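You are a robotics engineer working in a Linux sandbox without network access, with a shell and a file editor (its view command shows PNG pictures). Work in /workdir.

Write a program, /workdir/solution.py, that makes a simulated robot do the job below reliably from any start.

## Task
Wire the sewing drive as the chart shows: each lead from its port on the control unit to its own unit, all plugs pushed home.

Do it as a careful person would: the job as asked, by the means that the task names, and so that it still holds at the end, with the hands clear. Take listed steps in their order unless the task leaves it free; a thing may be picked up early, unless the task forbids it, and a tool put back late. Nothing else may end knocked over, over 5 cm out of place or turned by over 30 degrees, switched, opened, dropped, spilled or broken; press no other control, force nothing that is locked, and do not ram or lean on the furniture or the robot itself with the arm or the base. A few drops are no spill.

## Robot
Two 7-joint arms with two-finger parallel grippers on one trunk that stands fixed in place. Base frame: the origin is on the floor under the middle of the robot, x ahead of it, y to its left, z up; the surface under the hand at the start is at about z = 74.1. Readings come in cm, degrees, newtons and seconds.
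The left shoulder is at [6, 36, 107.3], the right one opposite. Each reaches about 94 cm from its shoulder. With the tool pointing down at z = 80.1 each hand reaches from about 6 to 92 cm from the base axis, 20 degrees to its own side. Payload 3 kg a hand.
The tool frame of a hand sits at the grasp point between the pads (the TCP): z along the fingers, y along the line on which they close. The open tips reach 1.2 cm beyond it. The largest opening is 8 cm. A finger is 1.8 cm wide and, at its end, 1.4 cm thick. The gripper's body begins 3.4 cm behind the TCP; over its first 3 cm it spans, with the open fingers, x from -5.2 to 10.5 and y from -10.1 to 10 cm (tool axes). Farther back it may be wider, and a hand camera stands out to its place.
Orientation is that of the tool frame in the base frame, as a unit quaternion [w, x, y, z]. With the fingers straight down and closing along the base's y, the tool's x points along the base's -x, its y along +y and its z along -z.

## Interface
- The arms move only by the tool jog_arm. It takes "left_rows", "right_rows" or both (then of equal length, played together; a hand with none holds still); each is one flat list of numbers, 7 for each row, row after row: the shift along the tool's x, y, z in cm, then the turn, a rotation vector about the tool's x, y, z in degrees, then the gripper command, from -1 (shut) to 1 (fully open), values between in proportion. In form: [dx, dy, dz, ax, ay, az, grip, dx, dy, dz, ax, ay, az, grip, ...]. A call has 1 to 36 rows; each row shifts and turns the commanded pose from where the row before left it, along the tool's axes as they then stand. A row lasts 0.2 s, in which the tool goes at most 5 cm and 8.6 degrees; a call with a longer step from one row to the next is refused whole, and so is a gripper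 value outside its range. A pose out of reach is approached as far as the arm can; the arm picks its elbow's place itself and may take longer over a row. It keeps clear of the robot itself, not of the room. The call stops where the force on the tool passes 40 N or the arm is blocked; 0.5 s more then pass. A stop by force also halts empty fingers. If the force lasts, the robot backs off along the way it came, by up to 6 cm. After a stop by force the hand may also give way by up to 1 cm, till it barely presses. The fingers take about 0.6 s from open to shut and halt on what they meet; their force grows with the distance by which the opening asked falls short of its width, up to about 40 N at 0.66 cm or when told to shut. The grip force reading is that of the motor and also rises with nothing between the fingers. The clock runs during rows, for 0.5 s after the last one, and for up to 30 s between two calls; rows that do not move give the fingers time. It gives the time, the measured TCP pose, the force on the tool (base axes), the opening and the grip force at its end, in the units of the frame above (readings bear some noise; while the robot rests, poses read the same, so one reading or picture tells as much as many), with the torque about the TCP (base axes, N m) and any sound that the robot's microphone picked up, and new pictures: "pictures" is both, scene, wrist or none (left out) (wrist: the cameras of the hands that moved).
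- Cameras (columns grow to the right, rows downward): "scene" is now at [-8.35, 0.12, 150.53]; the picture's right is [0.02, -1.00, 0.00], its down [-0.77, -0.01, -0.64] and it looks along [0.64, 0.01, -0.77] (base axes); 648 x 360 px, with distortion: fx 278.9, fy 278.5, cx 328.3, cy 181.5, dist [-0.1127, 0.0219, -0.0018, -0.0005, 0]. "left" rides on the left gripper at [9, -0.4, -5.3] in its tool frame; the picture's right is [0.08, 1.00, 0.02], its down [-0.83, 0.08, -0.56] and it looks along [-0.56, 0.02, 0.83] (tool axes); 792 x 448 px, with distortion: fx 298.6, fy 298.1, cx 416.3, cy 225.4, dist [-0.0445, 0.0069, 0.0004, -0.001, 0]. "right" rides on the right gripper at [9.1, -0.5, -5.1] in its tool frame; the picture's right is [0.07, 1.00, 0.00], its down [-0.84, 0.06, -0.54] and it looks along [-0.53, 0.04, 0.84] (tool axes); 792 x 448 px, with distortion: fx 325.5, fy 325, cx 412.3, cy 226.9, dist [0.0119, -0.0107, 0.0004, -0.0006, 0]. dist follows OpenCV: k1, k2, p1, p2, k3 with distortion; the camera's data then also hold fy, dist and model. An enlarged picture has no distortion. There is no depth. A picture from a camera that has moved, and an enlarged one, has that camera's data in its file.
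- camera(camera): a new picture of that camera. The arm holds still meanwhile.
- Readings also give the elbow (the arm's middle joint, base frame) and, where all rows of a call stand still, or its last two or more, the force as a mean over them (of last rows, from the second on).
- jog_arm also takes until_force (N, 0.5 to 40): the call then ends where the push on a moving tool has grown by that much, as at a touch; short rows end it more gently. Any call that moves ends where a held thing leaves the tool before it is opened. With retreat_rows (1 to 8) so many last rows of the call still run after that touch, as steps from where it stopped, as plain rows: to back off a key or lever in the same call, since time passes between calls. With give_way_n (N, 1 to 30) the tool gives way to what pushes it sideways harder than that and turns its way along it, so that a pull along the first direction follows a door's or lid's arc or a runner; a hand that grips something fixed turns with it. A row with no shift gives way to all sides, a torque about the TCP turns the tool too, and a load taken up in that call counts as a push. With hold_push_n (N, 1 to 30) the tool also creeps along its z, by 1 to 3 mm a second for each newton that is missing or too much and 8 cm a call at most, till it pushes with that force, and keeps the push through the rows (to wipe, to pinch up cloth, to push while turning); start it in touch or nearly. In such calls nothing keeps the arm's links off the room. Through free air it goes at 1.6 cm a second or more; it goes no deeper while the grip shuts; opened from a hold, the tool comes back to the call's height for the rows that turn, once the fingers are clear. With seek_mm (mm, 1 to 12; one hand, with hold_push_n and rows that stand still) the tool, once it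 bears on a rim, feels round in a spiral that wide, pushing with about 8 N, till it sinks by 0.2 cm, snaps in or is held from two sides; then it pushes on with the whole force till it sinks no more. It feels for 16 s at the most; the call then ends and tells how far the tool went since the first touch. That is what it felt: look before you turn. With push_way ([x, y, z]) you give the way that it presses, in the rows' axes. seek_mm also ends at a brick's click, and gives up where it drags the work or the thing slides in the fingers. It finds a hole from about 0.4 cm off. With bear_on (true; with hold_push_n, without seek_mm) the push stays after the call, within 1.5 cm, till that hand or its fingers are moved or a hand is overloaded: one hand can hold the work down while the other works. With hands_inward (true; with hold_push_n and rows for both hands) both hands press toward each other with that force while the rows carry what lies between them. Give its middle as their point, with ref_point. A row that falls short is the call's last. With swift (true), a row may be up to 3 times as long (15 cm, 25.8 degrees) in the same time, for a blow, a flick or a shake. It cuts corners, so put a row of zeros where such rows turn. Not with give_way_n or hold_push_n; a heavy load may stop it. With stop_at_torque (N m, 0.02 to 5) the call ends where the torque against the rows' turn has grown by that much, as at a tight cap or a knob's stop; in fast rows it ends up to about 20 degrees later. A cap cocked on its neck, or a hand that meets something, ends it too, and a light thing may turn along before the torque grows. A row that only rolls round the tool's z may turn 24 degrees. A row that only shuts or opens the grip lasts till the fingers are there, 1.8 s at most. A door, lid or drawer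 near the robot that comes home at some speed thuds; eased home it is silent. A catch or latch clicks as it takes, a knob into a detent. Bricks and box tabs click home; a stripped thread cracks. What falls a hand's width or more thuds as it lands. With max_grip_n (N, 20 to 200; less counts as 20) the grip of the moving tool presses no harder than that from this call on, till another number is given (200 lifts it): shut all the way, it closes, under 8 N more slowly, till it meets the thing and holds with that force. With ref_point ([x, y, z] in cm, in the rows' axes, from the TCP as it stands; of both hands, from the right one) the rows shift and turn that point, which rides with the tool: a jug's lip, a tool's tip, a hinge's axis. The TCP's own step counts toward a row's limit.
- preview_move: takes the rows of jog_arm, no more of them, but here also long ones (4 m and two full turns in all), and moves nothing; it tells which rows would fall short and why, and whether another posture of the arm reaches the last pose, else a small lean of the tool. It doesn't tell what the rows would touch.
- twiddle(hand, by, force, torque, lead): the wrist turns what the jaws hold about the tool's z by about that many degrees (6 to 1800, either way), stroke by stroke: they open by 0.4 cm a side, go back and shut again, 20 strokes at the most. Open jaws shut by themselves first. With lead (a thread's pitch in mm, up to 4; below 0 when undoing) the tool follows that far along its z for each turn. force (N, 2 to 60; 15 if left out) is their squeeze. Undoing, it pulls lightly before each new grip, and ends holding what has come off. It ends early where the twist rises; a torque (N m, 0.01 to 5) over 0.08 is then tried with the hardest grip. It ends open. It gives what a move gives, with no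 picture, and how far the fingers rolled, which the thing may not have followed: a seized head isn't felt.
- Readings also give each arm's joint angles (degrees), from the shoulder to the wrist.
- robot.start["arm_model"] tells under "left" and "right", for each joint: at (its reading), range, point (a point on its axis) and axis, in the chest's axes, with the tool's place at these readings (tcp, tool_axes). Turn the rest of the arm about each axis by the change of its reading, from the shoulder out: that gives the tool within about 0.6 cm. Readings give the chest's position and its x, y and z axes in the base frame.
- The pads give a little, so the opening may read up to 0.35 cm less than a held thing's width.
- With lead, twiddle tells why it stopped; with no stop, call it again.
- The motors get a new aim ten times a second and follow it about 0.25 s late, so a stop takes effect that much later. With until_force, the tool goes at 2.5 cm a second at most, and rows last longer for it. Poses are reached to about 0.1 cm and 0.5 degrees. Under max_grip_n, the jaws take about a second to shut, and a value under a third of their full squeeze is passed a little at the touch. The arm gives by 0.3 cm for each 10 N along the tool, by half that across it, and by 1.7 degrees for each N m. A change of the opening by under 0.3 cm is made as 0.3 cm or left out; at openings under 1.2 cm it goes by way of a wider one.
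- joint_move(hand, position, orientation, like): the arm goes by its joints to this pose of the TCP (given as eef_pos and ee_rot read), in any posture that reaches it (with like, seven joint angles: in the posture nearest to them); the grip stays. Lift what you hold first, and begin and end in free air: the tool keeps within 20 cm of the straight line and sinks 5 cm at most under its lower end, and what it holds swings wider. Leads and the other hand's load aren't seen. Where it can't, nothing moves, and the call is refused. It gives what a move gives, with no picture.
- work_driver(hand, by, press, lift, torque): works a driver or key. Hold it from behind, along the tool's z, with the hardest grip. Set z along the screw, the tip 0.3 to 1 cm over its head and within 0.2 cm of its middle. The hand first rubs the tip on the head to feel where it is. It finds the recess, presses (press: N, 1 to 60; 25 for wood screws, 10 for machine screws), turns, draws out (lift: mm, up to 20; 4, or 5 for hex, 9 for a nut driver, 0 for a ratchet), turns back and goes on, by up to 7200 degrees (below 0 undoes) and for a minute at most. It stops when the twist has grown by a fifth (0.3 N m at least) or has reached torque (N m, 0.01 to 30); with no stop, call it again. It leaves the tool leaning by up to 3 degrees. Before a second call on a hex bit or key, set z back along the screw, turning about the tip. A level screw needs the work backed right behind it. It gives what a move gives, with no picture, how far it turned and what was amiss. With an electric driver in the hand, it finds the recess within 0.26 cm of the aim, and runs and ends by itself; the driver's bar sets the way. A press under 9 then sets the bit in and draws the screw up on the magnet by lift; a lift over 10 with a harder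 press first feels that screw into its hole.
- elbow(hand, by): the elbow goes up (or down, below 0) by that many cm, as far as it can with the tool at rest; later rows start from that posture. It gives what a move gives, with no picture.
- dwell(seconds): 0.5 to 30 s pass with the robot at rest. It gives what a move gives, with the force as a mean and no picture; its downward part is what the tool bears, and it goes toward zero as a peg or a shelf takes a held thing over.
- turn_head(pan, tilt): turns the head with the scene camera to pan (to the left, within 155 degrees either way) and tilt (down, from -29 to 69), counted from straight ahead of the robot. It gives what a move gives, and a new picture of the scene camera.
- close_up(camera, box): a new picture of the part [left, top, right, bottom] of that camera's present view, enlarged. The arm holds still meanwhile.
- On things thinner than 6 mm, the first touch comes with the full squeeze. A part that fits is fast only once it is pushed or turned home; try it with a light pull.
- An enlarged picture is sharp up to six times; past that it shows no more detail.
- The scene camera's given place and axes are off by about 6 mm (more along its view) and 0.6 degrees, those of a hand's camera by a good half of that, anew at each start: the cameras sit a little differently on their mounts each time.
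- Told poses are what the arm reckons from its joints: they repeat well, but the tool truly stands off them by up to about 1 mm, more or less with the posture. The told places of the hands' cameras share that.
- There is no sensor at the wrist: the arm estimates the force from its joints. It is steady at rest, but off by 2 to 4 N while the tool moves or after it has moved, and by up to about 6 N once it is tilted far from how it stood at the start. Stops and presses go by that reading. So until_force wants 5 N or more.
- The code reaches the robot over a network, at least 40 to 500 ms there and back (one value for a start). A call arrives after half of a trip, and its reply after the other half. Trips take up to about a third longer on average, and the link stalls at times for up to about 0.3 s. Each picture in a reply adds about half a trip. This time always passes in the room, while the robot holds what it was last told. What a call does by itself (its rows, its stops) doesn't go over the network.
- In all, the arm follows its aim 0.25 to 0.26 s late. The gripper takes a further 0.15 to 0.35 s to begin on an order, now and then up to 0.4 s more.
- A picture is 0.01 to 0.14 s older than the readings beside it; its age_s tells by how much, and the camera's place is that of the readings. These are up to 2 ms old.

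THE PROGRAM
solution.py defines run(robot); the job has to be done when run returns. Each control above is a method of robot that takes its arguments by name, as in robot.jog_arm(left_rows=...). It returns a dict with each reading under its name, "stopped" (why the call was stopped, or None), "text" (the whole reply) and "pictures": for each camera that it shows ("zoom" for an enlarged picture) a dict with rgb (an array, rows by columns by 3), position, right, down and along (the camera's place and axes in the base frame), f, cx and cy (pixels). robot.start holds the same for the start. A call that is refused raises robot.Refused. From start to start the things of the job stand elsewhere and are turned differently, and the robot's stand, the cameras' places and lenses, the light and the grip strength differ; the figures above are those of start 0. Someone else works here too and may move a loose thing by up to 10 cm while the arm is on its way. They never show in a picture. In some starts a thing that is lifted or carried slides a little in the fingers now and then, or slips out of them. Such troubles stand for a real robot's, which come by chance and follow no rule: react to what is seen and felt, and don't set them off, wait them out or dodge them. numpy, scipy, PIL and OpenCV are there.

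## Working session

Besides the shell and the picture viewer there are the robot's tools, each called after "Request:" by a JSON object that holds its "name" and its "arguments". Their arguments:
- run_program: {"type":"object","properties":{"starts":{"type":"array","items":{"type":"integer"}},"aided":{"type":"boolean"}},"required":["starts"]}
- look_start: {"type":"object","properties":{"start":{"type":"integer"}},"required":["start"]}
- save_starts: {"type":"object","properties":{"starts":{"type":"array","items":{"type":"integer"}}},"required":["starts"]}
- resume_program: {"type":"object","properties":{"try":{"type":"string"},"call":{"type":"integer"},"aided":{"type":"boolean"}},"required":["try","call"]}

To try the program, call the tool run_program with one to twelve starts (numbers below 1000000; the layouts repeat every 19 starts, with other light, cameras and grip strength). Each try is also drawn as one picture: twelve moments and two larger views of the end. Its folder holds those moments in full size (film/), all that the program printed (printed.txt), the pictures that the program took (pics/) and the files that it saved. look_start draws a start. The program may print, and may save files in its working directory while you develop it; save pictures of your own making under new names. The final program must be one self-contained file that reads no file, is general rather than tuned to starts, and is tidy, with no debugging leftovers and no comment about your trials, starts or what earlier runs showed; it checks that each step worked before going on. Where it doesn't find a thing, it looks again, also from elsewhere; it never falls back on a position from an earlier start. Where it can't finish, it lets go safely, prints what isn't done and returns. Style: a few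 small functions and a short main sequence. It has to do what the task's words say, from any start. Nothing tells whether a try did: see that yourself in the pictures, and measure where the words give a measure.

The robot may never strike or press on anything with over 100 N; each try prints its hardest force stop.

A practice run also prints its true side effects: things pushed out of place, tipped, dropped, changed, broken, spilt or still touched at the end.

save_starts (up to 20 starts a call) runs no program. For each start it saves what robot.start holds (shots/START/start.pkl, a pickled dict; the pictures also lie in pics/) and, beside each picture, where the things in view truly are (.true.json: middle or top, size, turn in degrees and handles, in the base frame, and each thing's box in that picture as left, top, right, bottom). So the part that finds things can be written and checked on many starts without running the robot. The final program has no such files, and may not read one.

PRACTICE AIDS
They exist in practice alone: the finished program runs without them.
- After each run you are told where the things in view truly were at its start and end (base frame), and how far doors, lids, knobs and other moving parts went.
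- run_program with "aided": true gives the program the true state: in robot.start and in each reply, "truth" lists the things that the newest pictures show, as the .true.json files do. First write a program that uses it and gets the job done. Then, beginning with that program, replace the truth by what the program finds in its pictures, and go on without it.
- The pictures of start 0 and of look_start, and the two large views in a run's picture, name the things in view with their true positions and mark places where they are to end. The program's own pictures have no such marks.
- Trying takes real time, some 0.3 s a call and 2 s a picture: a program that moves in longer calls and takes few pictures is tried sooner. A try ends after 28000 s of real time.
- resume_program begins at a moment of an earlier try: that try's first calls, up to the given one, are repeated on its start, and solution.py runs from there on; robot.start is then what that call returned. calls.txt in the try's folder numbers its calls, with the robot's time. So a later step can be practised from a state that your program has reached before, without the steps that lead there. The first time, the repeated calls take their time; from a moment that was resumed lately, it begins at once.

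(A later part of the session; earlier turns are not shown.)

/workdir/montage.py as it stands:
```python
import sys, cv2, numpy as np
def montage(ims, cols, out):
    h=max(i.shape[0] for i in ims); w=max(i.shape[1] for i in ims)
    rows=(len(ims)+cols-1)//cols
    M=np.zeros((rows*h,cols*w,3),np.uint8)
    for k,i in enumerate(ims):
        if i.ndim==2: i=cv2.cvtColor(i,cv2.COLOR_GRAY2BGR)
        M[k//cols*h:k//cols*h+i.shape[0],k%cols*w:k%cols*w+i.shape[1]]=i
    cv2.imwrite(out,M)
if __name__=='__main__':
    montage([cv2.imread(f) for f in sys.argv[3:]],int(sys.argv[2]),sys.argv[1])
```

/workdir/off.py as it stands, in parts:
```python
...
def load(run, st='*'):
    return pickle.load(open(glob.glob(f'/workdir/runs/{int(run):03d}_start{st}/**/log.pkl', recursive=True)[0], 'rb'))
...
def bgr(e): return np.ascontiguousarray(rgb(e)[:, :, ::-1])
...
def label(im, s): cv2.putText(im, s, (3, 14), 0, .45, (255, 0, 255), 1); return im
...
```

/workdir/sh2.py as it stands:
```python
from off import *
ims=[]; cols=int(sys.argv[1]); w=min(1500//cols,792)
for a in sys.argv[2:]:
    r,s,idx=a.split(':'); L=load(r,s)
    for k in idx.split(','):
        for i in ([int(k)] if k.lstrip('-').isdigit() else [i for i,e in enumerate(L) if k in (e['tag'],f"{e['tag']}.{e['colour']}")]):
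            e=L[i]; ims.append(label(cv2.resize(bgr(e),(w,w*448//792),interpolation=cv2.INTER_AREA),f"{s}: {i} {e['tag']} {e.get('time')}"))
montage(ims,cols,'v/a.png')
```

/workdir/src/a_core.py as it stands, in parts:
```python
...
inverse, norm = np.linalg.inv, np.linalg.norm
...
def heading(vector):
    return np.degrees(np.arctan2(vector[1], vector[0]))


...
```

Request:
{"name": "run_program", "arguments": {"starts": [1,2,6,7,10,11,12,14], "aided": true}}

```text
start 1: the program ran to its end; ended at 2209 s after 1128 calls; force stops 1, the hardest at 40 N; side effects: drive blue lead is still touched; picture: runs/027_start1/film.png
truly, at the start (base frame, cm): red lead middle [71.3, -41.0, 74.7]; red plug middle [63.3, -34.2, 75.0], turned 49.0 degrees; red plug middle [66.1, -29.2, 75.0], turned 26.0 degrees; green lead middle [54.3, 4.3, 74.7]; green plug middle [54.5, -8.1, 75.0], turned -4.0 degrees; green plug middle [59.3, -5.8, 75.0], turned 10.0 degrees; yellow lead middle [58.0, 27.4, 74.7]; yellow plug middle [56.1, 15.4, 75.0], turned 6.0 degrees; yellow plug middle [64.7, 16.3, 75.0], turned 20.0 degrees; blue lead middle [81.9, 12.7, 78.0]; blue plug middle [73.8, 3.7, 75.0], turned -10.0 degrees; blue plug middle [84.4, 3.3, 75.0], turned 15.0 degrees; white lead middle [51.5, -39.4, 74.7]; white plug middle [50.0, -26.8, 75.0], turned 0.0 degrees; white plug middle [55.7, -28.9, 75.0], turned -9.0 degrees
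truly, at the end (base frame, cm): red lead middle [76.6, 9.6, 83.8]; red plug middle [76.6, 20.7, 80.0], turned 96.0 degrees; red plug middle [69.7, -0.4, 80.4], turned 49.0 degrees; green lead middle [76.4, 2.1, 81.1]; green plug middle [69.7, -4.1, 80.3], turned -91.0 degrees; green plug middle [76.5, 9.7, 79.3], turned -91.0 degrees; yellow lead middle [79.1, -2.8, 82.7]; yellow plug middle [69.7, -7.7, 80.3], turned -90.0 degrees; yellow plug middle [79.6, -7.9, 81.2], turned -90.0 degrees; blue lead middle [55.1, 6.3, 77.6]; blue plug middle [62.9, 1.0, 75.0], turned -158.0 degrees; blue plug middle [60.9, 11.6, 75.5], turned 162.0 degrees; white lead middle [77.8, -25.3, 84.5]; white plug middle [76.1, -37.8, 79.1], turned -56.0 degrees; white plug middle [69.6, -15.1, 80.4], turned -168.0 degrees; wiring chart middle [101.6, 12.1, 88.2], turned -90.0 degrees
Setback: the left hand did not get there.
Setback: the hanging plug faces the wrong way.
Setback: the hanging plug faces the wrong way.
Setback: the hanging plug faces the wrong way.
Setback: the hanging plug faces the wrong way.
Setback: the hanging plug faces the wrong way.
Setback: the hanging plug faces the wrong way.
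Setback: the hanging white plug is not to be seen.
Setback: the hanging white plug is not to be seen.
Setback: the hanging white plug is not to be seen.
Setback: the white plug does not go in.
Setback: the grip on the blue plug failed.
time up

start 2: the program ran to its end; ended at 1454 s after 795 calls; force stops 0; side effects: none; picture: runs/027_start2/film.png
truly, at the start (base frame, cm): red lead middle [57.1, -34.0, 74.4]; red plug middle [53.6, -22.0, 74.9], turned 8.0 degrees; red plug middle [57.4, -22.6, 74.9], turned 18.0 degrees; green lead middle [44.6, 15.8, 74.4]; green plug middle [42.1, 1.5, 74.9], turned 8.0 degrees; green plug middle [47.0, 8.0, 74.9], turned 0.0 degrees; yellow lead middle [42.9, 37.9, 74.4]; yellow plug middle [41.0, 27.3, 74.9], turned 35.0 degrees; yellow plug middle [45.2, 25.6, 74.9], turned -9.0 degrees; blue lead middle [55.8, 36.8, 74.4]; blue plug middle [48.4, 28.2, 74.9], turned -17.0 degrees; blue plug middle [55.1, 22.9, 74.9], turned -5.0 degrees; white lead middle [40.1, -22.4, 74.3]; white plug middle [46.8, -11.7, 74.9], turned -54.0 degrees; white plug middle [47.2, -14.3, 74.9], turned -24.0 degrees; wiring chart middle [86.2, 27.5, 86.6], turned -68.0 degrees
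truly, at the end (base frame, cm): red lead middle [66.4, 21.2, 85.5]; red plug middle [57.4, 12.1, 80.9], turned 85.0 degrees; red plug middle [62.3, 32.7, 80.4], turned 102.0 degrees; green lead middle [66.7, 12.3, 84.7]; green plug middle [62.9, 21.7, 79.7], turned -87.0 degrees; green plug middle [57.5, 8.0, 80.7], turned -87.0 degrees; yellow lead middle [67.6, -0.5, 84.0]; yellow plug middle [67.1, 4.4, 81.8], turned -87.0 degrees; yellow plug middle [57.7, 3.9, 80.7], turned -88.0 degrees; blue lead middle [67.7, -4.3, 84.4]; blue plug middle [58.0, -0.2, 80.7], turned -87.0 degrees; blue plug middle [64.9, -14.2, 78.6], turned -87.0 degrees; white lead middle [67.2, -13.4, 85.1]; white plug middle [65.4, -25.7, 79.3], turned 11.0 degrees; white plug middle [58.2, -4.3, 80.9], turned 139.0 degrees
Setback: the hanging white plug is not to be seen.
Setback: the hanging white plug is not to be seen.
Setback: the hanging white plug is not to be seen.

start 6: the program ran to its end; ended at 1681 s after 879 calls; force stops 0; side effects: drive white lead a is still touched; picture: runs/027_start6/film.png
truly, at the start (base frame, cm): red lead middle [50.2, -51.0, 74.0]; red plug middle [46.9, -38.6, 74.4], turned 1.0 degrees; red plug middle [51.7, -40.0, 74.4], turned 25.0 degrees; green lead middle [37.2, -9.6, 74.0]; green plug middle [37.1, -19.7, 74.4], turned 32.0 degrees; green plug middle [41.4, -22.6, 74.4], turned 25.0 degrees; yellow lead middle [36.9, 21.9, 74.0]; yellow plug middle [35.5, 10.0, 74.4], turned -2.0 degrees; yellow plug middle [41.0, 10.0, 74.4], turned 17.0 degrees; blue lead middle [44.1, 18.5, 74.2]; blue plug middle [49.5, 4.5, 74.4], turned 12.0 degrees; blue plug middle [52.4, 14.6, 74.4], turned 19.0 degrees; white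 lead middle [44.1, -41.0, 74.0]; white plug middle [37.7, -32.9, 74.4], turned 63.0 degrees; white plug middle [45.6, -30.8, 74.4], turned 69.0 degrees
truly, at the end (base frame, cm): red lead middle [34.3, 7.4, 74.3]; red plug middle [38.6, 17.4, 74.4], turned -13.0 degrees; red plug middle [44.4, 10.6, 74.4], turned -24.0 degrees; green lead middle [61.1, -6.4, 84.0]; green plug middle [53.2, -9.6, 80.4], turned -90.0 degrees; green plug middle [59.1, 3.8, 79.3], turned -90.0 degrees; yellow lead middle [61.0, -10.6, 81.1]; yellow plug middle [62.5, -13.5, 81.4], turned -89.0 degrees; yellow plug middle [53.2, -13.7, 80.3], turned -89.0 degrees; blue lead middle [63.5, -22.9, 83.4]; blue plug middle [53.3, -17.9, 80.4], turned -89.0 degrees; blue plug middle [59.6, -32.1, 78.2], turned -90.0 degrees; white lead middle [43.1, 33.9, 104.8]; white plug middle [44.3, 40.3, 120.9], turned 160.0 degrees; white plug middle [42.4, 34.1, 84.6], turned 12.0 degrees
Setback: the hanging red plug is not to be seen.
Setback: the hanging red plug is not to be seen.
Setback: the hanging red plug is not to be seen.
Setback: no red plug is seen within reach of the fingers.
Setback: no red plug is seen within reach of the fingers.
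Setback: the hanging white plug is not to be seen.
Setback: the hanging white plug is not to be seen.
Setback: the hanging white plug is not to be seen.
Setback: the hanging white plug is not to be seen.
Setback: the fingers missed the hanging white plug.
Setback: the fingers missed the hanging white plug.
Setback: the hanging white plug is not to be seen.
Setback: the hanging white plug is not to be seen.
time up

start 7: the program ran to its end; ended at 2223 s after 1132 calls; force stops 0; side effects: drive green lead a on the floor; drive white lead b is still touched; drive white lead is still touched; picture: runs/027_start7/film.png
truly, at the start (base frame, cm): red lead middle [43.0, -40.7, 75.3]; red plug middle [49.7, -30.2, 75.6], turned -56.0 degrees; red plug middle [51.5, -34.4, 75.6], turned -35.0 degrees; green lead middle [42.5, -4.2, 75.2]; green plug middle [44.5, -5.7, 75.6], turned 12.0 degrees; green plug middle [48.3, -15.2, 75.6], turned -6.0 degrees; yellow lead middle [44.3, 22.5, 75.3]; yellow plug middle [39.9, 10.1, 75.6], turned -12.0 degrees; yellow plug middle [44.8, 11.9, 75.6], turned -19.0 degrees; blue lead middle [48.2, 18.1, 75.2]; blue plug middle [42.4, 7.9, 75.6], turned -3.0 degrees; blue plug middle [51.7, 5.2, 75.6], turned 10.0 degrees; white lead middle [43.1, -32.1, 75.2]; white plug middle [42.0, -20.6, 75.6], turned -12.0 degrees; white plug middle [43.9, -20.6, 75.6], turned 12.0 degrees; wiring chart middle [84.6, 19.8, 87.4], turned -96.0 degrees
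truly, at the end (base frame, cm): yellow lead middle [63.5, -10.0, 81.7]; blue lead middle [61.7, -21.5, 81.2]; blue plug middle [55.4, -15.4, 80.7], turned -93.0 degrees; white lead middle [48.9, 33.2, 105.5]; white plug middle [48.4, 34.6, 84.6], turned 142.0 degrees; white plug middle [49.2, 37.5, 118.7], turned 1.0 degrees; wiring chart middle [84.6, 19.8, 87.4], turned -96.0 degrees
Setback: the fingers missed the hanging green plug.
Setback: the fingers missed the hanging green plug.
Setback: the fingers missed the hanging green plug.
Setback: the fingers missed the hanging green plug.
Setback: the fingers missed the hanging green plug.
Setback: the fingers missed the hanging green plug.
Setback: the fingers missed the hanging green plug.
Setback: the fingers missed the hanging green plug.
Setback: the fingers missed the hanging green plug.
Setback: the fingers met something on their way down.
Setback: the hanging white plug is not to be seen.
Setback: the fingers missed the hanging white plug.
Setback: the fingers missed the hanging white plug.
time up

start 10: the program ran to its end; ended at 1207 s after 739 calls; force stops 0; side effects: none; picture: runs/027_start10/film.png
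truly, at the start (base frame, cm): red lead middle [58.0, -33.0, 75.2]; red plug middle [58.2, -19.8, 75.7], turned -7.0 degrees; red plug middle [63.0, -23.1, 75.7], turned -6.0 degrees; green lead middle [48.6, 5.7, 75.2]; green plug middle [47.3, -4.0, 75.7], turned 8.0 degrees; green plug middle [52.1, -3.3, 75.7], turned 8.0 degrees; yellow lead middle [46.9, 24.9, 75.2]; yellow plug middle [44.6, 12.8, 75.7], turned 1.0 degrees; yellow plug middle [49.4, 12.8, 75.7], turned 0.0 degrees; blue lead middle [53.8, 28.4, 75.2]; blue plug middle [57.0, 16.2, 75.7], turned 30.0 degrees; blue plug middle [61.1, 18.7, 75.7], turned 31.0 degrees; white lead middle [48.3, -29.5, 75.2]; white plug middle [45.8, -17.2, 75.7], turned 5.0 degrees; white plug middle [53.3, -18.3, 75.7], turned -9.0 degrees; wiring chart middle [90.2, 28.2, 88.0], turned -83.0 degrees
truly, at the end (base frame, cm): red lead middle [67.1, 13.4, 83.7]; red plug middle [67.1, 25.2, 81.2], turned 99.0 degrees; red plug middle [61.5, 4.7, 81.7], turned 27.0 degrees; green lead middle [68.8, 5.5, 82.4]; green plug middle [61.7, 0.6, 81.5], turned -88.0 degrees; green plug middle [67.4, 14.2, 80.5], turned -88.0 degrees; yellow lead middle [70.5, 2.1, 84.8]; yellow plug middle [61.8, -3.5, 81.5], turned -88.0 degrees; yellow plug middle [71.1, -3.2, 82.6], turned -88.0 degrees; blue lead middle [72.1, -12.3, 84.8]; blue plug middle [61.9, -7.6, 81.5], turned -88.0 degrees; blue plug middle [68.5, -21.8, 79.4], turned -89.0 degrees; white lead middle [66.7, -21.6, 83.4]; white plug middle [62.0, -11.7, 81.7], turned 91.0 degrees; white plug middle [68.6, -33.3, 80.1], turned 26.0 degrees; wiring chart middle [90.2, 28.2, 88.0], turned -83.0 degrees
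Setback: the fingers missed the hanging green plug.
Setback: stopped in row 7 (right hand): the held thing left the tool; the commanded pose is now the measured one.
Setback: the fingers met something on their way down.

start 11: the program ran to its end; ended at 1227 s after 695 calls; force stops 0; side effects: none; picture: runs/027_start11/film.png
truly, at the start (base frame, cm): red lead middle [66.2, -50.1, 74.1]; red plug middle [61.3, -38.9, 74.5], turned 44.0 degrees; red plug middle [65.6, -38.7, 74.6], turned 22.0 degrees; green lead middle [53.2, -5.9, 74.0]; green plug middle [50.7, -16.1, 74.5], turned 46.0 degrees; green plug middle [58.5, -18.5, 74.5], turned 4.0 degrees; yellow lead middle [62.0, 18.4, 74.7]; yellow plug middle [52.0, 11.3, 74.5], turned -61.0 degrees; yellow plug middle [58.9, 8.3, 74.8], turned -13.0 degrees; blue lead middle [65.9, 18.8, 74.2]; blue plug middle [61.9, 5.6, 74.5], turned -5.0 degrees; blue plug middle [71.1, 7.9, 74.5], turned 3.0 degrees; white lead middle [54.3, -40.9, 74.0]; white plug middle [51.5, -28.7, 74.5], turned -8.0 degrees; white plug middle [60.0, -29.3, 74.5], turned -8.0 degrees; wiring chart middle [102.2, 11.9, 87.4], turned -87.0 degrees
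truly, at the end (base frame, cm): red lead middle [77.6, 3.4, 83.3]; red plug middle [67.7, -4.6, 80.7], turned 128.0 degrees; red plug middle [75.0, 15.0, 80.2], turned 58.0 degrees; green lead middle [77.0, -4.5, 83.9]; green plug middle [67.4, -8.8, 80.5], turned -94.0 degrees; green plug middle [74.2, 4.1, 79.4], turned -94.0 degrees; yellow lead middle [76.5, -9.0, 84.5]; yellow plug middle [67.1, -13.0, 80.5], turned -94.0 degrees; yellow plug middle [76.2, -13.5, 81.6], turned -94.0 degrees; blue lead middle [74.2, -20.8, 83.4]; blue plug middle [66.7, -17.2, 80.5], turned 86.0 degrees; blue plug middle [71.7, -31.9, 78.4], turned 86.0 degrees; white lead middle [74.2, -31.0, 83.9]; white plug middle [70.6, -43.3, 79.1], turned 77.0 degrees; white plug middle [66.4, -21.4, 80.7], turned 94.0 degrees
Setback: the fingers missed the hanging yellow plug.

start 12: the program ran to its end; ended at 1782 s after 938 calls; force stops 0; side effects: drive white lead b is still touched; picture: runs/027_start12/film.png
truly, at the start (base frame, cm): red lead middle [59.3, -37.9, 74.3]; red plug middle [55.3, -26.4, 74.8], turned 8.0 degrees; red plug middle [62.4, -25.7, 74.8], turned -10.0 degrees; green lead middle [52.2, 8.1, 74.3]; green plug middle [49.2, 1.5, 74.8], turned -33.0 degrees; green plug middle [53.2, -1.2, 74.8], turned -33.0 degrees; yellow lead middle [50.5, 31.0, 74.3]; yellow plug middle [49.8, 19.2, 74.8], turned 14.0 degrees; yellow plug middle [55.4, 19.0, 74.8], turned 15.0 degrees; blue lead middle [69.3, 33.0, 74.3]; blue plug middle [62.9, 22.8, 74.8], turned -29.0 degrees; blue plug middle [64.6, 21.6, 74.8], turned -24.0 degrees; white lead middle [55.5, -25.1, 74.4]; white plug middle [52.4, -16.6, 74.8], turned 52.0 degrees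; white plug middle [49.7, -13.6, 74.8], turned 6.0 degrees
truly, at the end (base frame, cm): red lead middle [74.1, 13.8, 85.0]; red plug middle [72.0, 26.2, 80.3], turned -30.0 degrees; red plug middle [64.6, 6.4, 80.9], turned 114.0 degrees; green lead middle [73.4, 8.0, 84.8]; green plug middle [71.3, 15.3, 79.6], turned -93.0 degrees; green plug middle [64.4, 2.3, 80.7], turned -94.0 degrees; yellow lead middle [70.1, -0.8, 84.0]; yellow plug middle [73.4, -2.3, 81.7], turned -93.0 degrees; yellow plug middle [64.1, -1.8, 80.7], turned -93.0 degrees; blue lead middle [73.4, -11.5, 84.0]; blue plug middle [63.9, -5.9, 80.7], turned -94.0 degrees; blue plug middle [69.1, -20.6, 78.6], turned -94.0 degrees; white lead middle [60.8, 25.0, 106.1]; white plug middle [60.2, 24.9, 85.2], turned 169.0 degrees; white plug middle [60.2, 30.3, 122.5], turned -31.0 degrees
Setback: the hanging red plug is not to be seen.
Setback: the hanging red plug is not to be seen.
Setback: the hanging red plug is not to be seen.
Setback: the fingers met something on their way down.
Setback: the fingers met something on their way down.
Setback: the hanging white plug is not to be seen.
Setback: the hanging white plug is not to be seen.
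Setback: the hanging white plug is not to be seen.
Setback: the hanging white plug is not to be seen.
Setback: the hanging white plug is not to be seen.
Setback: the hanging white plug is not to be seen.
Setback: the hanging white plug is not to be seen.
Setback: the hanging white plug is not to be seen.
time up

start 14: the program ran to its end; ended at 1363 s after 755 calls; force stops 0; side effects: drive blue lead a is still touched; drive blue lead b is still touched; picture: runs/027_start14/film.png
truly, at the start (base frame, cm): red lead middle [37.9, -46.3, 74.7]; red plug middle [47.8, -36.6, 75.1], turned -59.0 degrees; red plug middle [47.3, -43.5, 75.1], turned -65.0 degrees; green lead middle [40.9, -8.8, 74.7]; green plug middle [39.0, -21.6, 75.1], turned -6.0 degrees; green plug middle [43.8, -19.5, 75.1], turned -10.0 degrees; yellow lead middle [39.8, 17.1, 74.7]; yellow plug middle [37.4, 6.6, 75.1], turned 8.0 degrees; yellow plug middle [39.7, 4.1, 75.1], turned -2.0 degrees; blue lead middle [55.0, 19.9, 74.8]; blue plug middle [45.8, 10.5, 75.1], turned -31.0 degrees; blue plug middle [54.7, 7.6, 75.2], turned -22.0 degrees; white lead middle [28.1, -46.5, 74.6]; white plug middle [33.5, -35.1, 75.1], turned -31.0 degrees; white plug middle [35.9, -38.5, 75.1], turned -31.0 degrees; wiring chart middle [83.0, 11.5, 87.6], turned -100.0 degrees
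truly, at the end (base frame, cm): red lead middle [57.9, -0.7, 82.8]; red plug middle [59.1, 10.8, 80.3], turned 89.0 degrees; red plug middle [50.8, -9.3, 80.8], turned 22.0 degrees; green lead middle [57.5, -9.0, 81.1]; green plug middle [50.4, -13.1, 80.6], turned -96.0 degrees; green plug middle [58.1, -0.2, 79.6], turned -96.0 degrees; yellow lead middle [59.7, -12.7, 83.7]; yellow plug middle [50.0, -17.0, 80.6], turned -95.0 degrees; yellow plug middle [59.6, -17.9, 81.6], turned -96.0 degrees; blue lead middle [46.9, -23.9, 91.5]; blue plug middle [48.5, -35.4, 90.6], turned -95.0 degrees; blue plug middle [43.8, -10.4, 90.3], turned -165.0 degrees; white lead middle [25.5, -44.9, 72.7]; white plug middle [30.3, -34.3, 75.1], turned 151.0 degrees; white plug middle [31.1, -35.7, 75.1], turned 152.0 degrees
Setback: it found no way there; nothing moved.
Setback: it found no way there; nothing moved.
Setback: it found no way there; nothing moved.
Setback: no blue plug is seen within reach of the fingers.
Setback: it found no way there; nothing moved.
Setback: it found no way there; nothing moved.
Setback: it found no way there; nothing moved.
Setback: the right hand did not get there.
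Setback: the right hand did not get there.
Setback: no white plug is seen within reach of the fingers.
Setback: it found no way there; nothing moved.
Setback: it found no way there; nothing moved.
Setback: it found no way there; nothing moved.
time up
```

```bash
cd /workdir; cp -r src src_027; for s in 2 12 6; do echo == $s; grep -E "LEAD|picked|far|near|SETBACK|before" runs/027_start$s/notes.txt | awk '/LEAD (red|white)/{p=1} p' | cut -c1-125 | head -34; done
```

```text
== 2
 684.9 LEAD red
 715.8 picked 0.47
 754.8 far 0.67 [-0.2 -0.4  0.5] [142.   1.   3.] #142 true [-0.06 -0.2  -0.18] tilt 4/3 yaw 43
 758.0 near [0.44 0.43 0.45 0.44] [-140.    7.    9.] #143 true [-0.23  0.55 -0.32] tilt 11/4 yaw -36
 791.1 far 0.54 [-1.4 -0.6  1.5] [-45.   0.  -4.] #148 true [ 0.6   1.42 -1.1 ] tilt 4/3 yaw 49
 793.5 near [0.32 0.29 0.33 0.32] [101. -20.  14.] #149 true [ 0.49 -1.38 -1.48] tilt 24/3 yaw 84
 825.9 far 0.67 [ 0.1 -0.6  0.4] [122.  -1.   3.] #154 true [ 0.05 -0.04 -0.04] tilt 3/3 yaw 63
 829.1 near [0.7  0.7  0.69 0.69] [127.  -1.   3.] #155 true [ 0.03 -0.05 -0.01] tilt 3/3 yaw 59
 835.4 before #159 true [-0.05 -0.1  -0.02] tilt 3/3 yaw 59
 890.0 far 0.69 [ 1.4 -0.1  0.2] [100. -14.   2.] #164 true [0.02 0.1  0.04] tilt 14/13 yaw 85
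 892.4 near [0.7  0.7  0.71 0.7 ] [-144.    7.   11.] #165 true [ 0.08 -0.06  0.08] tilt 14/13 yaw -31
 898.7 before #169 true [ 0.08 -0.06  0.08] tilt 14/13 yaw -31
 968.0 LEAD white
 991.1 picked 1.37
1029.9 far 0.64 [ 0.1 -1.   0.2] [132. -10.  -3.] #195 true [0.05 0.08 0.07] tilt 10/10 yaw 36
1032.1 near [0.54 0.54 0.54 0.54] [135.  -9.  -4.] #196 true [0.02 0.07 0.08] tilt 10/10 yaw 33
1038.2 before #200 true [0.02 0.07 0.08] tilt 10/10 yaw 33
1090.8 far 0.2 [4.6 2.1 6.4] [ 53. -31. -42.] #205 true [0.73 0.25 8.65] tilt 50/21 yaw 82
1092.8 near [0.2  0.17 0.19 0.19] [ 30. -17. -66.] #206 true [ 2.69 -0.8   8.08] tilt 67/20 yaw -74
1092.8 SETBACK the hanging white plug is not to be seen ['take_hanging_plug:822', 'present_plug:805'] 
1128.9 far 0.09 [-1.6 -4.9  1.7] [105. -24.  11.] #209 true [ 3.74 -5.28 10.1 ] tilt 26/21 yaw 30
1128.9 SETBACK the hanging white plug is not to be seen ['take_hanging_plug:822', 'present_plug:805'] 
1164.4 far 0.23 [4.6 1.4 5.9] [ 63. -56. -42.] #212 true [ 1.63 -2.48  8.47] tilt 65/21 yaw 73
1166.6 near [0.2  0.21 0.17 0.18] [ 73. -58. -35.] #213 true [ 1.12 -2.88  7.83] tilt 64/19 yaw 62
1166.6 SETBACK the hanging white plug is not to be seen ['take_hanging_plug:822', 'present_plug:805'] 
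1206.1 LEAD white
1225.7 picked 1.33
1265.3 far 0.49 [0.3 3.4 1.6] [22. -8. -4.] #225 true [-0.14  0.02  0.  ] tilt 9/9 yaw -90
1267.3 near [0.51 0.51 0.51 0.51] [53. -9.  0.] #226 true [-0.09  0.08 -0.01] tilt 9/9 yaw 59
1274.2 before #230 true [-0.09  0.08 -0.01] tilt 9/9 yaw 59
1325.8 far 0.61 [1.5 1.  0.6] [128.  -8.   6.] #235 true [0.1  0.13 0.05] tilt 10/9 yaw 85
1328.8 near [0.52 0.51 0.53 0.52] [178.  -0.   9.] #236 true [ 0.14 -0.01 -0.01] tilt 9/9 yaw 36
1334.9 before #240 true [ 0.02 -0.28 -0.03] tilt 9/9 yaw 38
== 12
 263.7 LEAD red
 292.4 picked 1.33
 331.3 far 0.77 [-0.2  0.4  0.4] [-9.  2. -1.] #60 true [0.08 0.01 0.07] tilt 2/2 yaw 2
 333.8 near [0.71 0.71 0.71 0.72] [137.  -3.  -0.] #61 true [-0.04 -0.08  0.05] tilt 3/2 yaw 36
 341.4 before #65 true [-0.04 -0.08  0.05] tilt 3/2 yaw 36
 392.8 far 0.02 [-5. -5. -5.] [0. 0. 0.] #70 true [ 3.64  4.45 17.48] tilt 0/23 yaw -38
 392.8 SETBACK the hanging red plug is not to be seen ['take_hanging_plug:822', 'present_plug:805'] 
 427.3 far 0.02 [-5. -5. -5.] [0. 0. 0.] #73 true [ 2.64  4.21 17.38] tilt 0/24 yaw -37
 427.3 SETBACK the hanging red plug is not to be seen ['take_hanging_plug:822', 'present_plug:805'] 
 463.1 far 0.02 [-5. -5. -5.] [0. 0. 0.] #76 true [ 2.77  5.56 17.38] tilt 0/23 yaw -38
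 463.1 SETBACK the hanging red plug is not to be seen ['take_hanging_plug:822', 'present_plug:805'] 
 505.1 LEAD red
 532.9 picked 1.33
 568.7 far 0.77 [-0.   0.3  1. ] [-32. -18. -13.] #88 true [0.1  0.04 0.08] tilt 22/22 yaw 63
 571.2 near [0.74 0.73 0.74 0.76] [136.  14.  16.] #89 true [-0.07 -0.    0.09] tilt 21/22 yaw 75
 578.2 before #93 true [-0.07 -0.    0.09] tilt 21/22 yaw 75
 629.7 far 0.78 [2.2 2.2 0.5] [66. -4. 13.] #98 true [0.02 0.07 0.11] tilt 14/13 yaw -2
 632.2 near [0.79 0.79 0.79 0.78] [152.  12.   5.] #99 true [ 0.07 -0.04  0.13] tilt 13/13 yaw -88
 639.9 before #103 true [ 0.07 -0.04  0.13] tilt 13/13 yaw -88
 707.4 LEAD green
 735.0 picked 1.81
 776.0 far 0.67 [ 1.9 -2.7  0.7] [76. -1. -2.] #129 true [ 0.03 -0.08 -0.25] tilt 3/2 yaw -2
 778.3 near [0.66 0.66 0.46 0.65] [78. -1. -3.] #130 true [ 0.01 -0.11 -0.27] tilt 3/2 yaw -4
 811.6 far 0.67 [-2.3 -2.5  0.7] [-1. -1. -3.] #135 true [ 0.06 -0.03 -0.21] tilt 3/2 yaw -3
 814.0 near [0.67 0.66 0.57 0.72] [180.   1.   3.] #136 true [-0.03  0.04 -0.16] tilt 3/2 yaw -3
 821.0 before #140 true [-0.03  0.04 -0.16] tilt 3/2 yaw -3
 873.7 far 0.64 [ 1.4 -0.2  2.2] [120. -25. -32.] #145 true [-0.03  0.04 -0.26] tilt 40/40 yaw 81
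 875.9 near [0.73 0.73 0.73 0.64] [-167.  -37.   13.] #146 true [ 0.1  -0.02 -0.17] tilt 39/40 yaw 8
 883.8 before #150 true [ 0.1  -0.02 -0.17] tilt 39/40 yaw 8
 951.3 LEAD blue
 974.1 SETBACK the fingers met something on their way down [] 
 991.3 LEAD blue
1015.0 SETBACK the fingers met something on their way down [] 
1033.7 LEAD blue
== 6
 710.5 LEAD red
 737.6 picked 1.33
 778.0 far 0.76 [-0.1  0.9  0.4] [58. -0. -0.] #142 true [-0.    0.04  0.05] tilt 1/2 yaw -71
 780.5 near [0.77 0.77 0.78 0.78] [148.  -1.   0.] #143 true [ 0.03 -0.    0.14] tilt 1/2 yaw 19
 787.6 before #147 true [ 0.03 -0.    0.14] tilt 1/2 yaw 19
 842.5 far 0.02 [-5. -5. -5.] [-0.  0.  0.] #152 true [ 4.37  5.1  17.15] tilt 0/21 yaw -31
 842.5 SETBACK the hanging red plug is not to be seen ['take_hanging_plug:822', 'present_plug:805'] 
 878.8 far 0.02 [-5. -5. -5.] [-0.  0.  0.] #155 true [ 3.15  5.44 17.15] tilt 0/23 yaw -31
 878.8 SETBACK the hanging red plug is not to be seen ['take_hanging_plug:822', 'present_plug:805'] 
 916.9 far 0.02 [-5. -5. -5.] [-0.  0.  0.] #158 true [ 3.43  4.75 17.15] tilt 0/22 yaw -30
 916.9 SETBACK the hanging red plug is not to be seen ['take_hanging_plug:822', 'present_plug:805'] 
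 960.6 LEAD red
 960.6 SETBACK no red plug is seen within reach of the fingers ['pick_up:701', 'aim_at_plug:690'] 
 981.6 LEAD red
 981.6 SETBACK no red plug is seen within reach of the fingers ['pick_up:701', 'aim_at_plug:690'] 
1002.1 LEAD white
1023.7 picked 1.35
1063.0 far 0.65 [0.3 1.6 2.3] [105.  32.  33.] #182 true [0.07 0.13 0.05] tilt 45/44 yaw 36
1066.0 near [0.63 0.64 0.62 0.63] [177.  42. -13.] #183 true [0.14 0.03 0.06] tilt 44/44 yaw -36
1074.3 before #187 true [-1.94 -0.16  0.86] tilt 44/43 yaw -38
1127.2 far 0.24 [-1.5 -3.1  5.1] [113. -18.   5.] #192 true [ 9.35 46.42  1.61] tilt 19/90 yaw -48
1130.6 near [0.24 0.24 0.24 0.23] [113. -18.   6.] #193 true [ 9.38 46.42  1.89] tilt 19/90 yaw -48
1130.6 SETBACK the hanging white plug is not to be seen ['take_hanging_plug:822', 'present_plug:805'] 
1167.2 far 0.24 [ 0.4 -5.3  4.6] [ 76. -20.  -4.] #196 true [-16.81  44.69   3.95] tilt 21/90 yaw -10
1169.8 near [0.22 0.22 0.21 0.21] [142. -15.  17.] #197 true [31.81 35.16  5.21] tilt 22/90 yaw -76
1169.8 SETBACK the hanging white plug is not to be seen ['take_hanging_plug:822', 'present_plug:805'] 
1207.0 far 0.27 [ 5.4 -5.1  4.8] [83. -5. -0.] #200 true [-12.83  50.35  -9.11] tilt 5/90 yaw -16
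1209.6 near [0.23 0.22 0.22 0.24] [-103.   17.    5.] #201 true [ 17.54 -49.65   4.62] tilt 18/90 yaw -11
1209.6 SETBACK the hanging white plug is not to be seen ['take_hanging_plug:822', 'present_plug:805'] 
1252.3 LEAD white
1278.5 picked 1.36
1321.0 far 0.76 [ 0.  -1.3  2.9] [116.   7. -43.] #213 true [-0.07 -0.06  0.03] tilt 44/44 yaw 81
1323.2 near [0.66 0.66 0.66 0.66] [114.   9. -42.] #214 true [-0.04 -0.04  0.04] tilt 43/44 yaw 84
1330.3 before #218 true [-0.04 -0.04  0.04] tilt 43/44 yaw 84
```

```bash
cd /workdir && python3 - <<'E'
from off import *
for s,a,b in((12,60,80),(2,196,212),(6,186,195)):
    L=load(27,s); print([(i,e['tag'][:14]) for i,e in enumerate(L) if a<=i<=b])
E
python3 sh2.py 3 27:12:65,66,71 27:2:200,201,207 27:6:148,153,194
```

```text
[(60, 'find_hanging_p'), (61, 'find_hanging_p'), (62, 'hangs_still'), (63, 'hangs_still'), (64, 'hangs_still'), (65, 'd_take_hanging'), (66, 's_take_hanging'), (67, 'measure_held_p'), (68, 's_set_down'), (69, 'find_hanging_p'), (70, 'find_hanging_p'), (71, 's_debug_setbac'), (72, 'find_hanging_p'), (73, 'find_hanging_p'), (74, 's_debug_setbac'), (75, 'find_hanging_p'), (76, 'find_hanging_p'), (77, 's_debug_setbac'), (78, 's_set_down'), (79, 's_run'), (80, 'survey')]
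[(196, 'find_hanging_p'), (197, 'hangs_still'), (198, 'hangs_still'), (199, 'hangs_still'), (200, 'd_take_hanging'), (201, 's_take_hanging'), (202, 'measure_held_p'), (203, 's_set_down'), (204, 'find_hanging_p'), (205, 'find_hanging_p'), (206, 'find_hanging_p'), (207, 's_debug_setbac'), (208, 'find_hanging_p'), (209, 'find_hanging_p'), (210, 's_debug_setbac'), (211, 'find_hanging_p'), (212, 'find_hanging_p')]
[(186, 'hangs_still'), (187, 'd_take_hanging'), (188, 's_take_hanging'), (189, 'measure_held_p'), (190, 's_set_down'), (191, 'find_hanging_p'), (192, 'find_hanging_p'), (193, 'find_hanging_p'), (194, 's_debug_setbac'), (195, 'find_hanging_p')]
```

View /workdir/v/a.png

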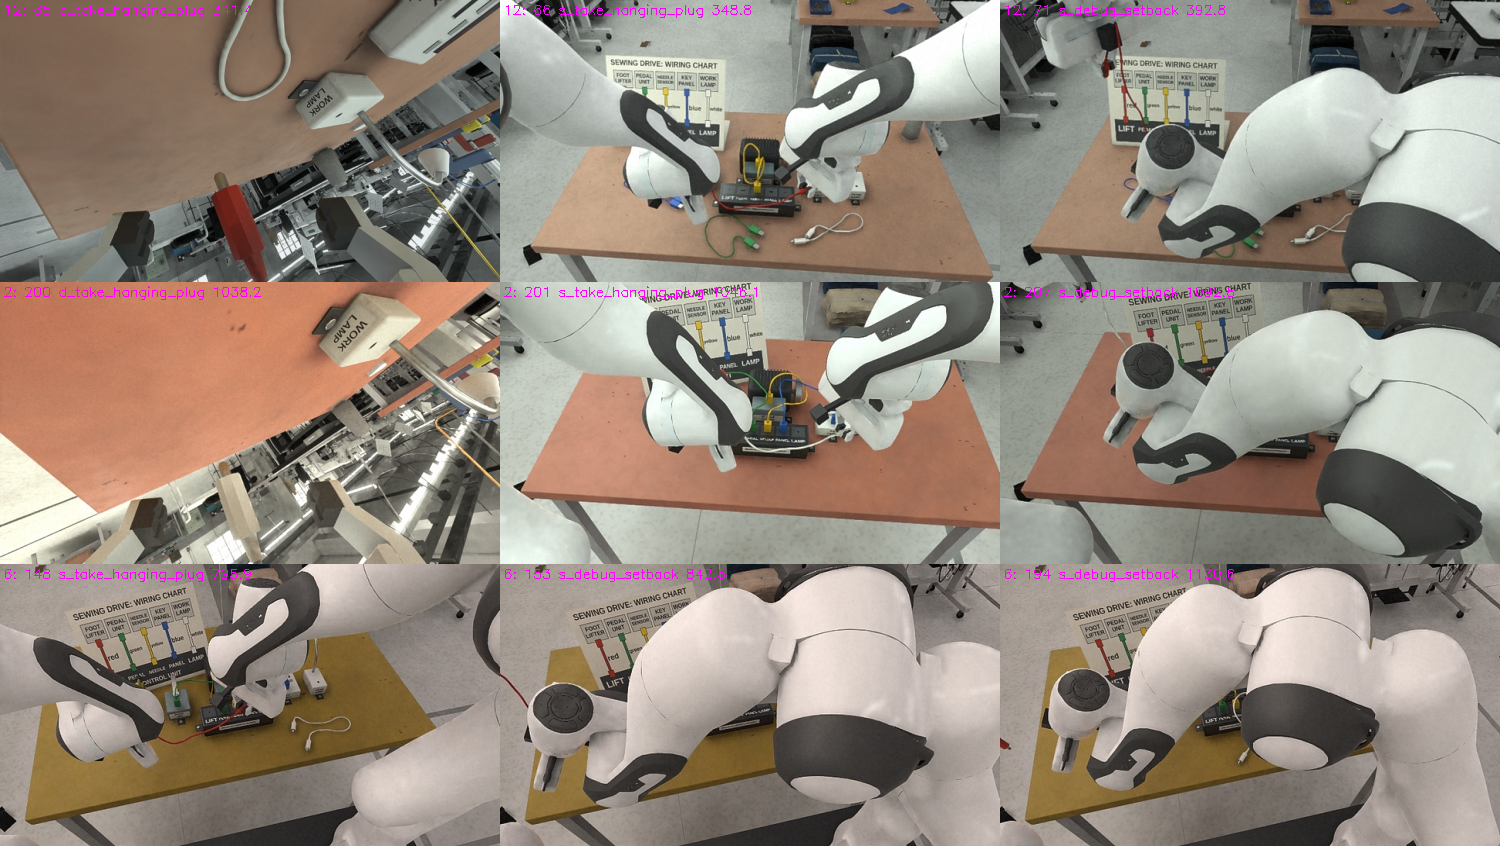

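```bash
cd /workdir && python3 - <<'E'
from off import *
ims=[]
def cr(s,i,x0,y0,x1,y1):
    e=load(27,s)[i]; ims.append(label(cv2.resize(bgr(e)[y0:y1,x0:x1],(500,500),interpolation=cv2.INTER_CUBIC),f'{s} {i}'))
cr(12,71,0,0,230,230); cr(12,66,170,150,420,400); cr(2,201,200,130,450,380); cr(6,148,100,130,350,380)
L=load(27,12)
for i in [i for i,e in enumerate(L) if e['tag']=='s_take_hanging_plug'][3:4]: cr(12,i,170,150,420,400)
cr(12,68,170,150,420,400)
montage(ims,3,'v/a.png')
E
ls runs/027_start12 runs/027_start12/film; awk '$1>325 && $1<360' runs/027_start12/notes.txt | cut -c1-150
```

```text
runs/027_start12:
calls.txt
film
film.png
log.pkl
notes.txt
pics
printed.txt
solution.py

runs/027_start12/film:
00_0s.png
01_61s.png
02_116s.png
03_184s.png
04_291s.png
05_453s.png
06_625s.png
07_812s.png
08_1000s.png
09_1234s.png
10_1520s.png
11_1782s.png
 331.3 far 0.77 [-0.2  0.4  0.4] [-9.  2. -1.] #60 true [0.08 0.01 0.07] tilt 2/2 yaw 2
 333.8 near [0.71 0.71 0.71 0.72] [137.  -3.  -0.] #61 true [-0.04 -0.08  0.05] tilt 3/2 yaw 36
 333.8    joints [76, 40, -24, 107, -10, -1, 3] [-6, -16, 6, 112, 2, 84, 63]
 333.8 swing 0 37369 #64 true [-0.04 -0.08  0.05] tilt 3/2 yaw 36
 341.4 before #65 true [-0.04 -0.08  0.05] tilt 3/2 yaw 36
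 341.4    joints [75, 54, -22, 90, -5, 7, 1]
 348.8    joints [4, 13, 22, 141, 21, 18, -68] [6, 4, 19, 135, 12, 43, 71]
 348.8 held 0.46 1.41 [-0.05 -0.04 -0.17] [ 0. -0.  3.] #67 true [0.04 0.03 0.02] tilt 16/13 yaw -6
 355.7    joints [0, 12, 26, 142, 30, 17, -76] [15, 25, 11, 137, -14, 19, 94]
```

View /workdir/v/a.png

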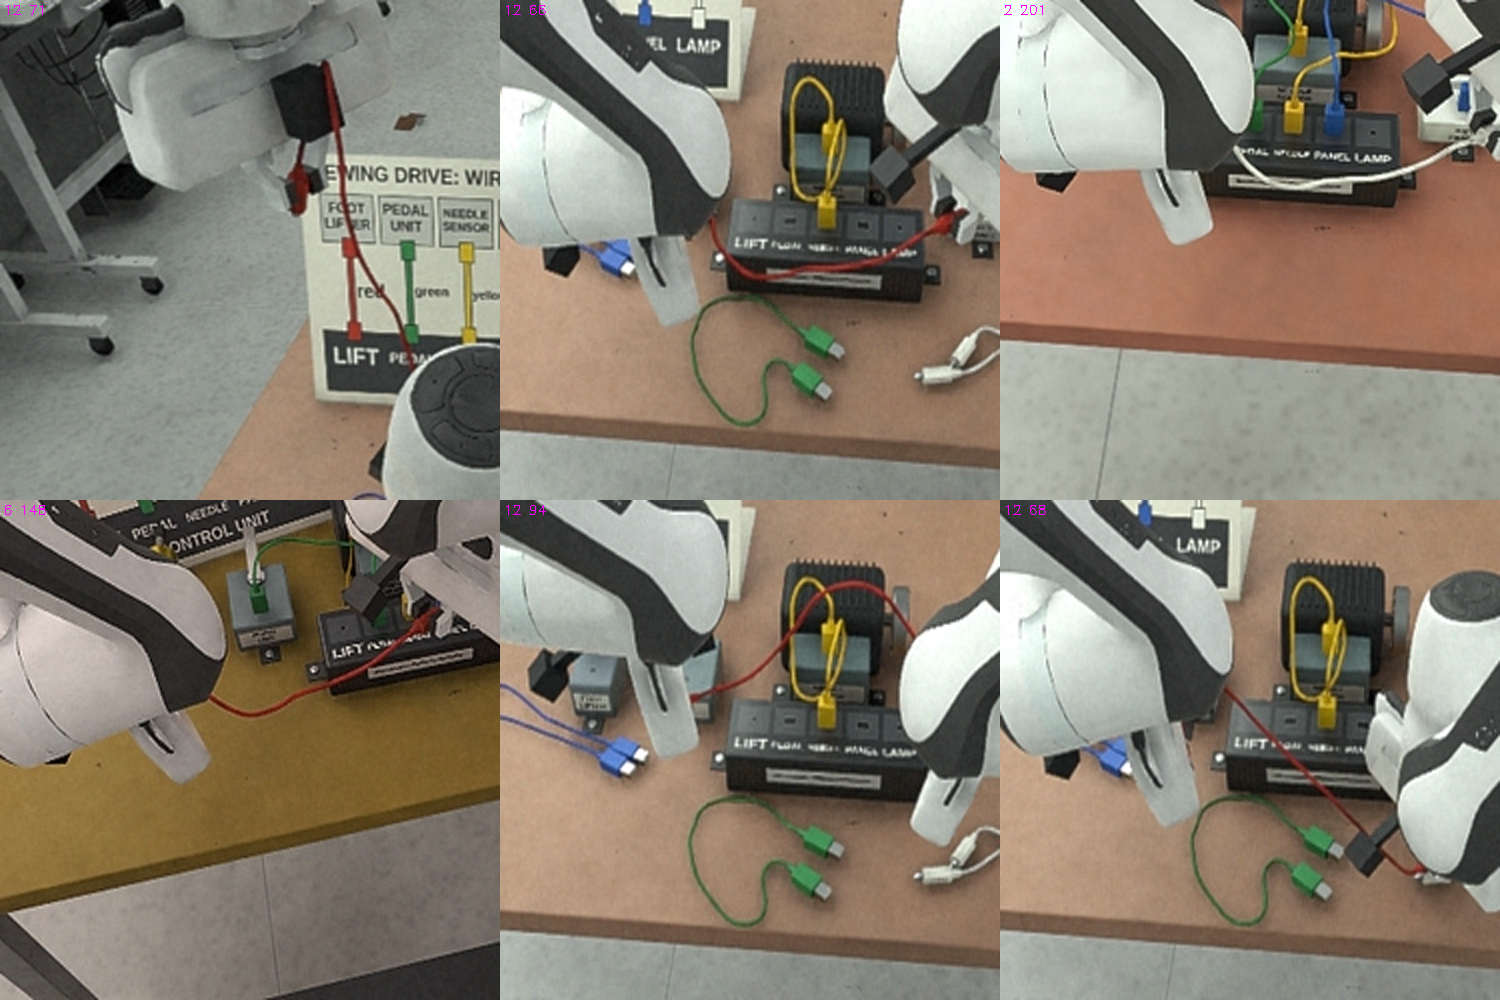

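```bash
cd /workdir && sed -n '/^def take_hanging_plug/,/^def set_down/p' src_ctx5/h_hang.py | grep -nE "grip =|rig.move|facing\(" ; grep -n "^GRIP" src_ctx5/h_hang.py; cat > t_hook.py <<'E'
from off import *
import re
for run,sts in eval(sys.argv[1]):
  for st in sts:
    L=load(run,st); N=open(f'runs/{run:03d}_start{st}/notes.txt').read().split('\n'); out=[]
    for i,e in enumerate(L):
        if e['tag']=='s_take_hanging_plug' and i+2<len(L) and L[i+2]['tag']=='s_set_down':
            d=L[i-1]; tk=d['cam']; hd='left' if tk=='right' else 'right'; s=1 if hd=='left' else -1
            ahead=heading(-e['poses'][hd][:,0])*s<0
            T=d['poses'][tk]; v=(inverse(T)@d['place'])[:3,2]
            nxt=[n for n in N if ' far ' in n and float(n.split()[0])>e['time']][:1]
            ok=nxt and float(nxt[0].split()[2])>.33
            out.append(f"{d['colour'][0]}{tk[0].upper()}{'a' if ahead else 'c'}{np.degrees(np.arctan2(-v[0],-v[2])):.0f}/{np.degrees(np.arctan2(-T[2,0],-T[2,2])):.0f}"+('' if ok else '!!'))
    print(run,st,*out)
E
python3 t_hook.py "[(26,(0,3,4,5,8,9,13,17)),(27,(1,2,6,7,10,11,12,14))]"
```

```text
11:    grip = facing @ turn(x=roll * taker.side) @ turn(y=np.clip(heading([z, x]), -25, 8)) @ GRIP
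21:    rig.move({holder: drive.facing(holder, -11, y + 2 * holder.side, 42), taker: drive.facing(taker, -13, y + 15 * taker.side, 15, 25)},
22:             {holder: drive.facing(holder, -13, drive.middle + 13 * holder.side, 20, 10),
23:              taker: drive.facing(taker, -13, drive.middle + 13 * taker.side, 13, 15)}, step=3)
5:GRIP = at(-0.2, 0, 0.6) @ turn(y=-35) @ DOWN
26 0 yRc35/39 gLa34/41 rLc34/40 wLc35/34 bRa35/34
26 3 yRc35/39 gLa35/38 bRc34/42 wLc35/37!! rLc35/37
26 4 yRc35/41 yLa34/50
26 5 yRc35/38 gRc34/39 gRa22/60 bRc35/39 rLc35/37 wLc35/38
26 8 yRc35/39 gRc35/39 bRc34/38
26 9 yRc35/38 gLa35/38 bLa35/39 rLc35/34 wLc35/39
26 13 yRc35/40 gLa35/39
26 17 bRc35/36 yRc34/39 gLa34/39 rLc35/38 wLc35/36
27 1 yRc28/32 gLa28/33 rLc27/31 wLc28/31!! wRc27/40
27 2 yRc28/32 gRc28/32 bRc27/32 rLc28/31 wLc28/32!! wRc28/35
27 6 bRc28/31 yRc28/32 gLa29/31 rLc30/31!! wLa49/31!! wLc53/31!!
27 7 yRc28/32 bRc28/32 rLc28/31 wLc30/31!!
27 10 yRc30/31 gLa27/36 gRa26/44 bRc28/33 rLc27/35 wLc30/31
27 11 yRc28/34 gLa28/32 bRc31/31 rLa31/31 wLc29/31
27 12 yRc28/32 rLc29/31!! rRa28/31 gRc28/31 bRc28/32 wLc28/36!!
27 14 yRc28/31 gLa28/31 bRc28/32 rLc28/31 bLa15/48
```

```bash
cd /workdir; grep -E "LEAD|picked|near|SETBACK|before|held|push|seated" runs/027_start7/notes.txt | awk '/LEAD green/{p=1} p' | cut -c1-118 | head -42; echo; grep -B4 "missed" runs/027_start1[01]/notes.txt | grep -E "near|before" | cut -c1-150
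```

```text
 284.0 LEAD green
 316.5 picked 1.56
 361.6 near [0.78 0.78 0.49 0.78] [96. 18. -2.] #61 true [-0.02  0.05 -0.14] tilt 18/17 yaw 2
 402.4 near [0.66 0.65 0.6  0.7 ] [-180.  -16.    2.] #67 true [-0.07  0.05 -0.25] tilt 17/17 yaw 2
 409.3 before #71 true [-1.3   0.19 -0.26] tilt 17/17 yaw 18
 413.1 SETBACK the fingers missed the hanging green plug [] 
 457.8 near [0.79 0.79 0.49 0.78] [95. 18. -2.] #75 true [-0.03  0.15 -0.14] tilt 18/18 yaw 3
 499.8 near [0.65 0.74 0.73 0.58] [-176.  -17.    3.] #81 true [ 0.02  0.05 -0.13] tilt 17/18 yaw -1
 506.5 before #85 true [-1.38  0.09 -0.19] tilt 17/18 yaw 17
 510.3 SETBACK the fingers missed the hanging green plug [] 
 554.0 near [0.77 0.77 0.49 0.77] [95. 18. -2.] #89 true [-0.    0.1  -0.16] tilt 18/18 yaw 2
 593.1 near [0.66 0.66 0.61 0.71] [180. -16.   4.] #95 true [ 0.04 -0.04 -0.19] tilt 17/17 yaw 2
 599.6 before #99 true [-1.28  0.13 -0.22] tilt 17/18 yaw 19
 603.5 SETBACK the fingers missed the hanging green plug [] 
 646.8 LEAD green
 678.2 picked 1.56
 720.3 near [0.73 0.73 0.48 0.72] [90. 17. -3.] #112 true [-0.09  0.01 -0.15] tilt 17/17 yaw -3
 759.2 near [0.69 0.69 0.62 0.73] [179. -17.   3.] #118 true [ 0.01  0.04 -0.1 ] tilt 17/17 yaw -1
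 766.0 before #122 true [-1.54  0.15 -0.25] tilt 17/17 yaw 17
 770.1 SETBACK the fingers missed the hanging green plug [] 
 811.6 near [0.7  0.7  0.46 0.7 ] [91. 18. -4.] #126 true [-0.03  0.07 -0.1 ] tilt 19/18 yaw -4
 852.0 near [0.62 0.72 0.72 0.58] [175. -18.   3.] #132 true [-0.03 -0.03 -0.17] tilt 18/18 yaw 1
 858.6 before #136 true [-1.33  0.13 -0.29] tilt 18/18 yaw 19
 862.7 SETBACK the fingers missed the hanging green plug [] 
 904.5 near [0.71 0.71 0.48 0.7 ] [91. 18. -4.] #140 true [-0.07  0.03 -0.09] tilt 18/18 yaw -4
 943.7 near [0.69 0.69 0.63 0.73] [176. -17.   3.] #146 true [ 0.03  0.06 -0.16] tilt 18/17 yaw 1
 950.4 before #150 true [-1.42  0.04 -0.24] tilt 18/18 yaw 17
 954.5 SETBACK the fingers missed the hanging green plug [] 
 997.4 LEAD green
1025.4 picked 1.59
1068.0 near [0.74 0.74 0.5  0.74] [89. 17. -3.] #163 true [-0.06  0.03 -0.13] tilt 17/17 yaw -1
1106.6 near [0.64 0.73 0.74 0.59] [178. -16.   4.] #169 true [ 0.05  0.04 -0.13] tilt 16/17 yaw 2
1113.2 before #173 true [-1.37  0.19 -0.28] tilt 16/17 yaw 18
1117.3 SETBACK the fingers missed the hanging green plug [] 
1160.0 near [0.72 0.72 0.49 0.71] [92. 17. -3.] #177 true [-0.08 -0.07 -0.16] tilt 17/17 yaw -4
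1200.4 near [0.63 0.74 0.74 0.58] [178. -17.   3.] #183 true [ 0.03  0.   -0.17] tilt 17/17 yaw -1
1206.9 before #187 true [-1.43  0.03 -0.24] tilt 17/17 yaw 17
1210.4 SETBACK the fingers missed the hanging green plug [] 
1255.5 near [0.74 0.74 0.49 0.73] [90. 18. -3.] #191 true [-0.02  0.02 -0.09] tilt 18/17 yaw -2
1297.2 near [0.65 0.74 0.75 0.59] [177. -16.   3.] #197 true [-0.02  0.   -0.12] tilt 16/17 yaw 1
1303.3 before #201 true [-1.25  0.11 -0.26] tilt 16/17 yaw 18
1307.2 SETBACK the fingers missed the hanging green plug [] 

runs/027_start10/notes.txt- 342.8 before #69 true [-1.09  0.11 -0.38] tilt 20/19 yaw 1
runs/027_start11/notes.txt- 102.9 before #18 true [-2.51  0.04 -0.5 ] tilt 6/4 yaw -17
```

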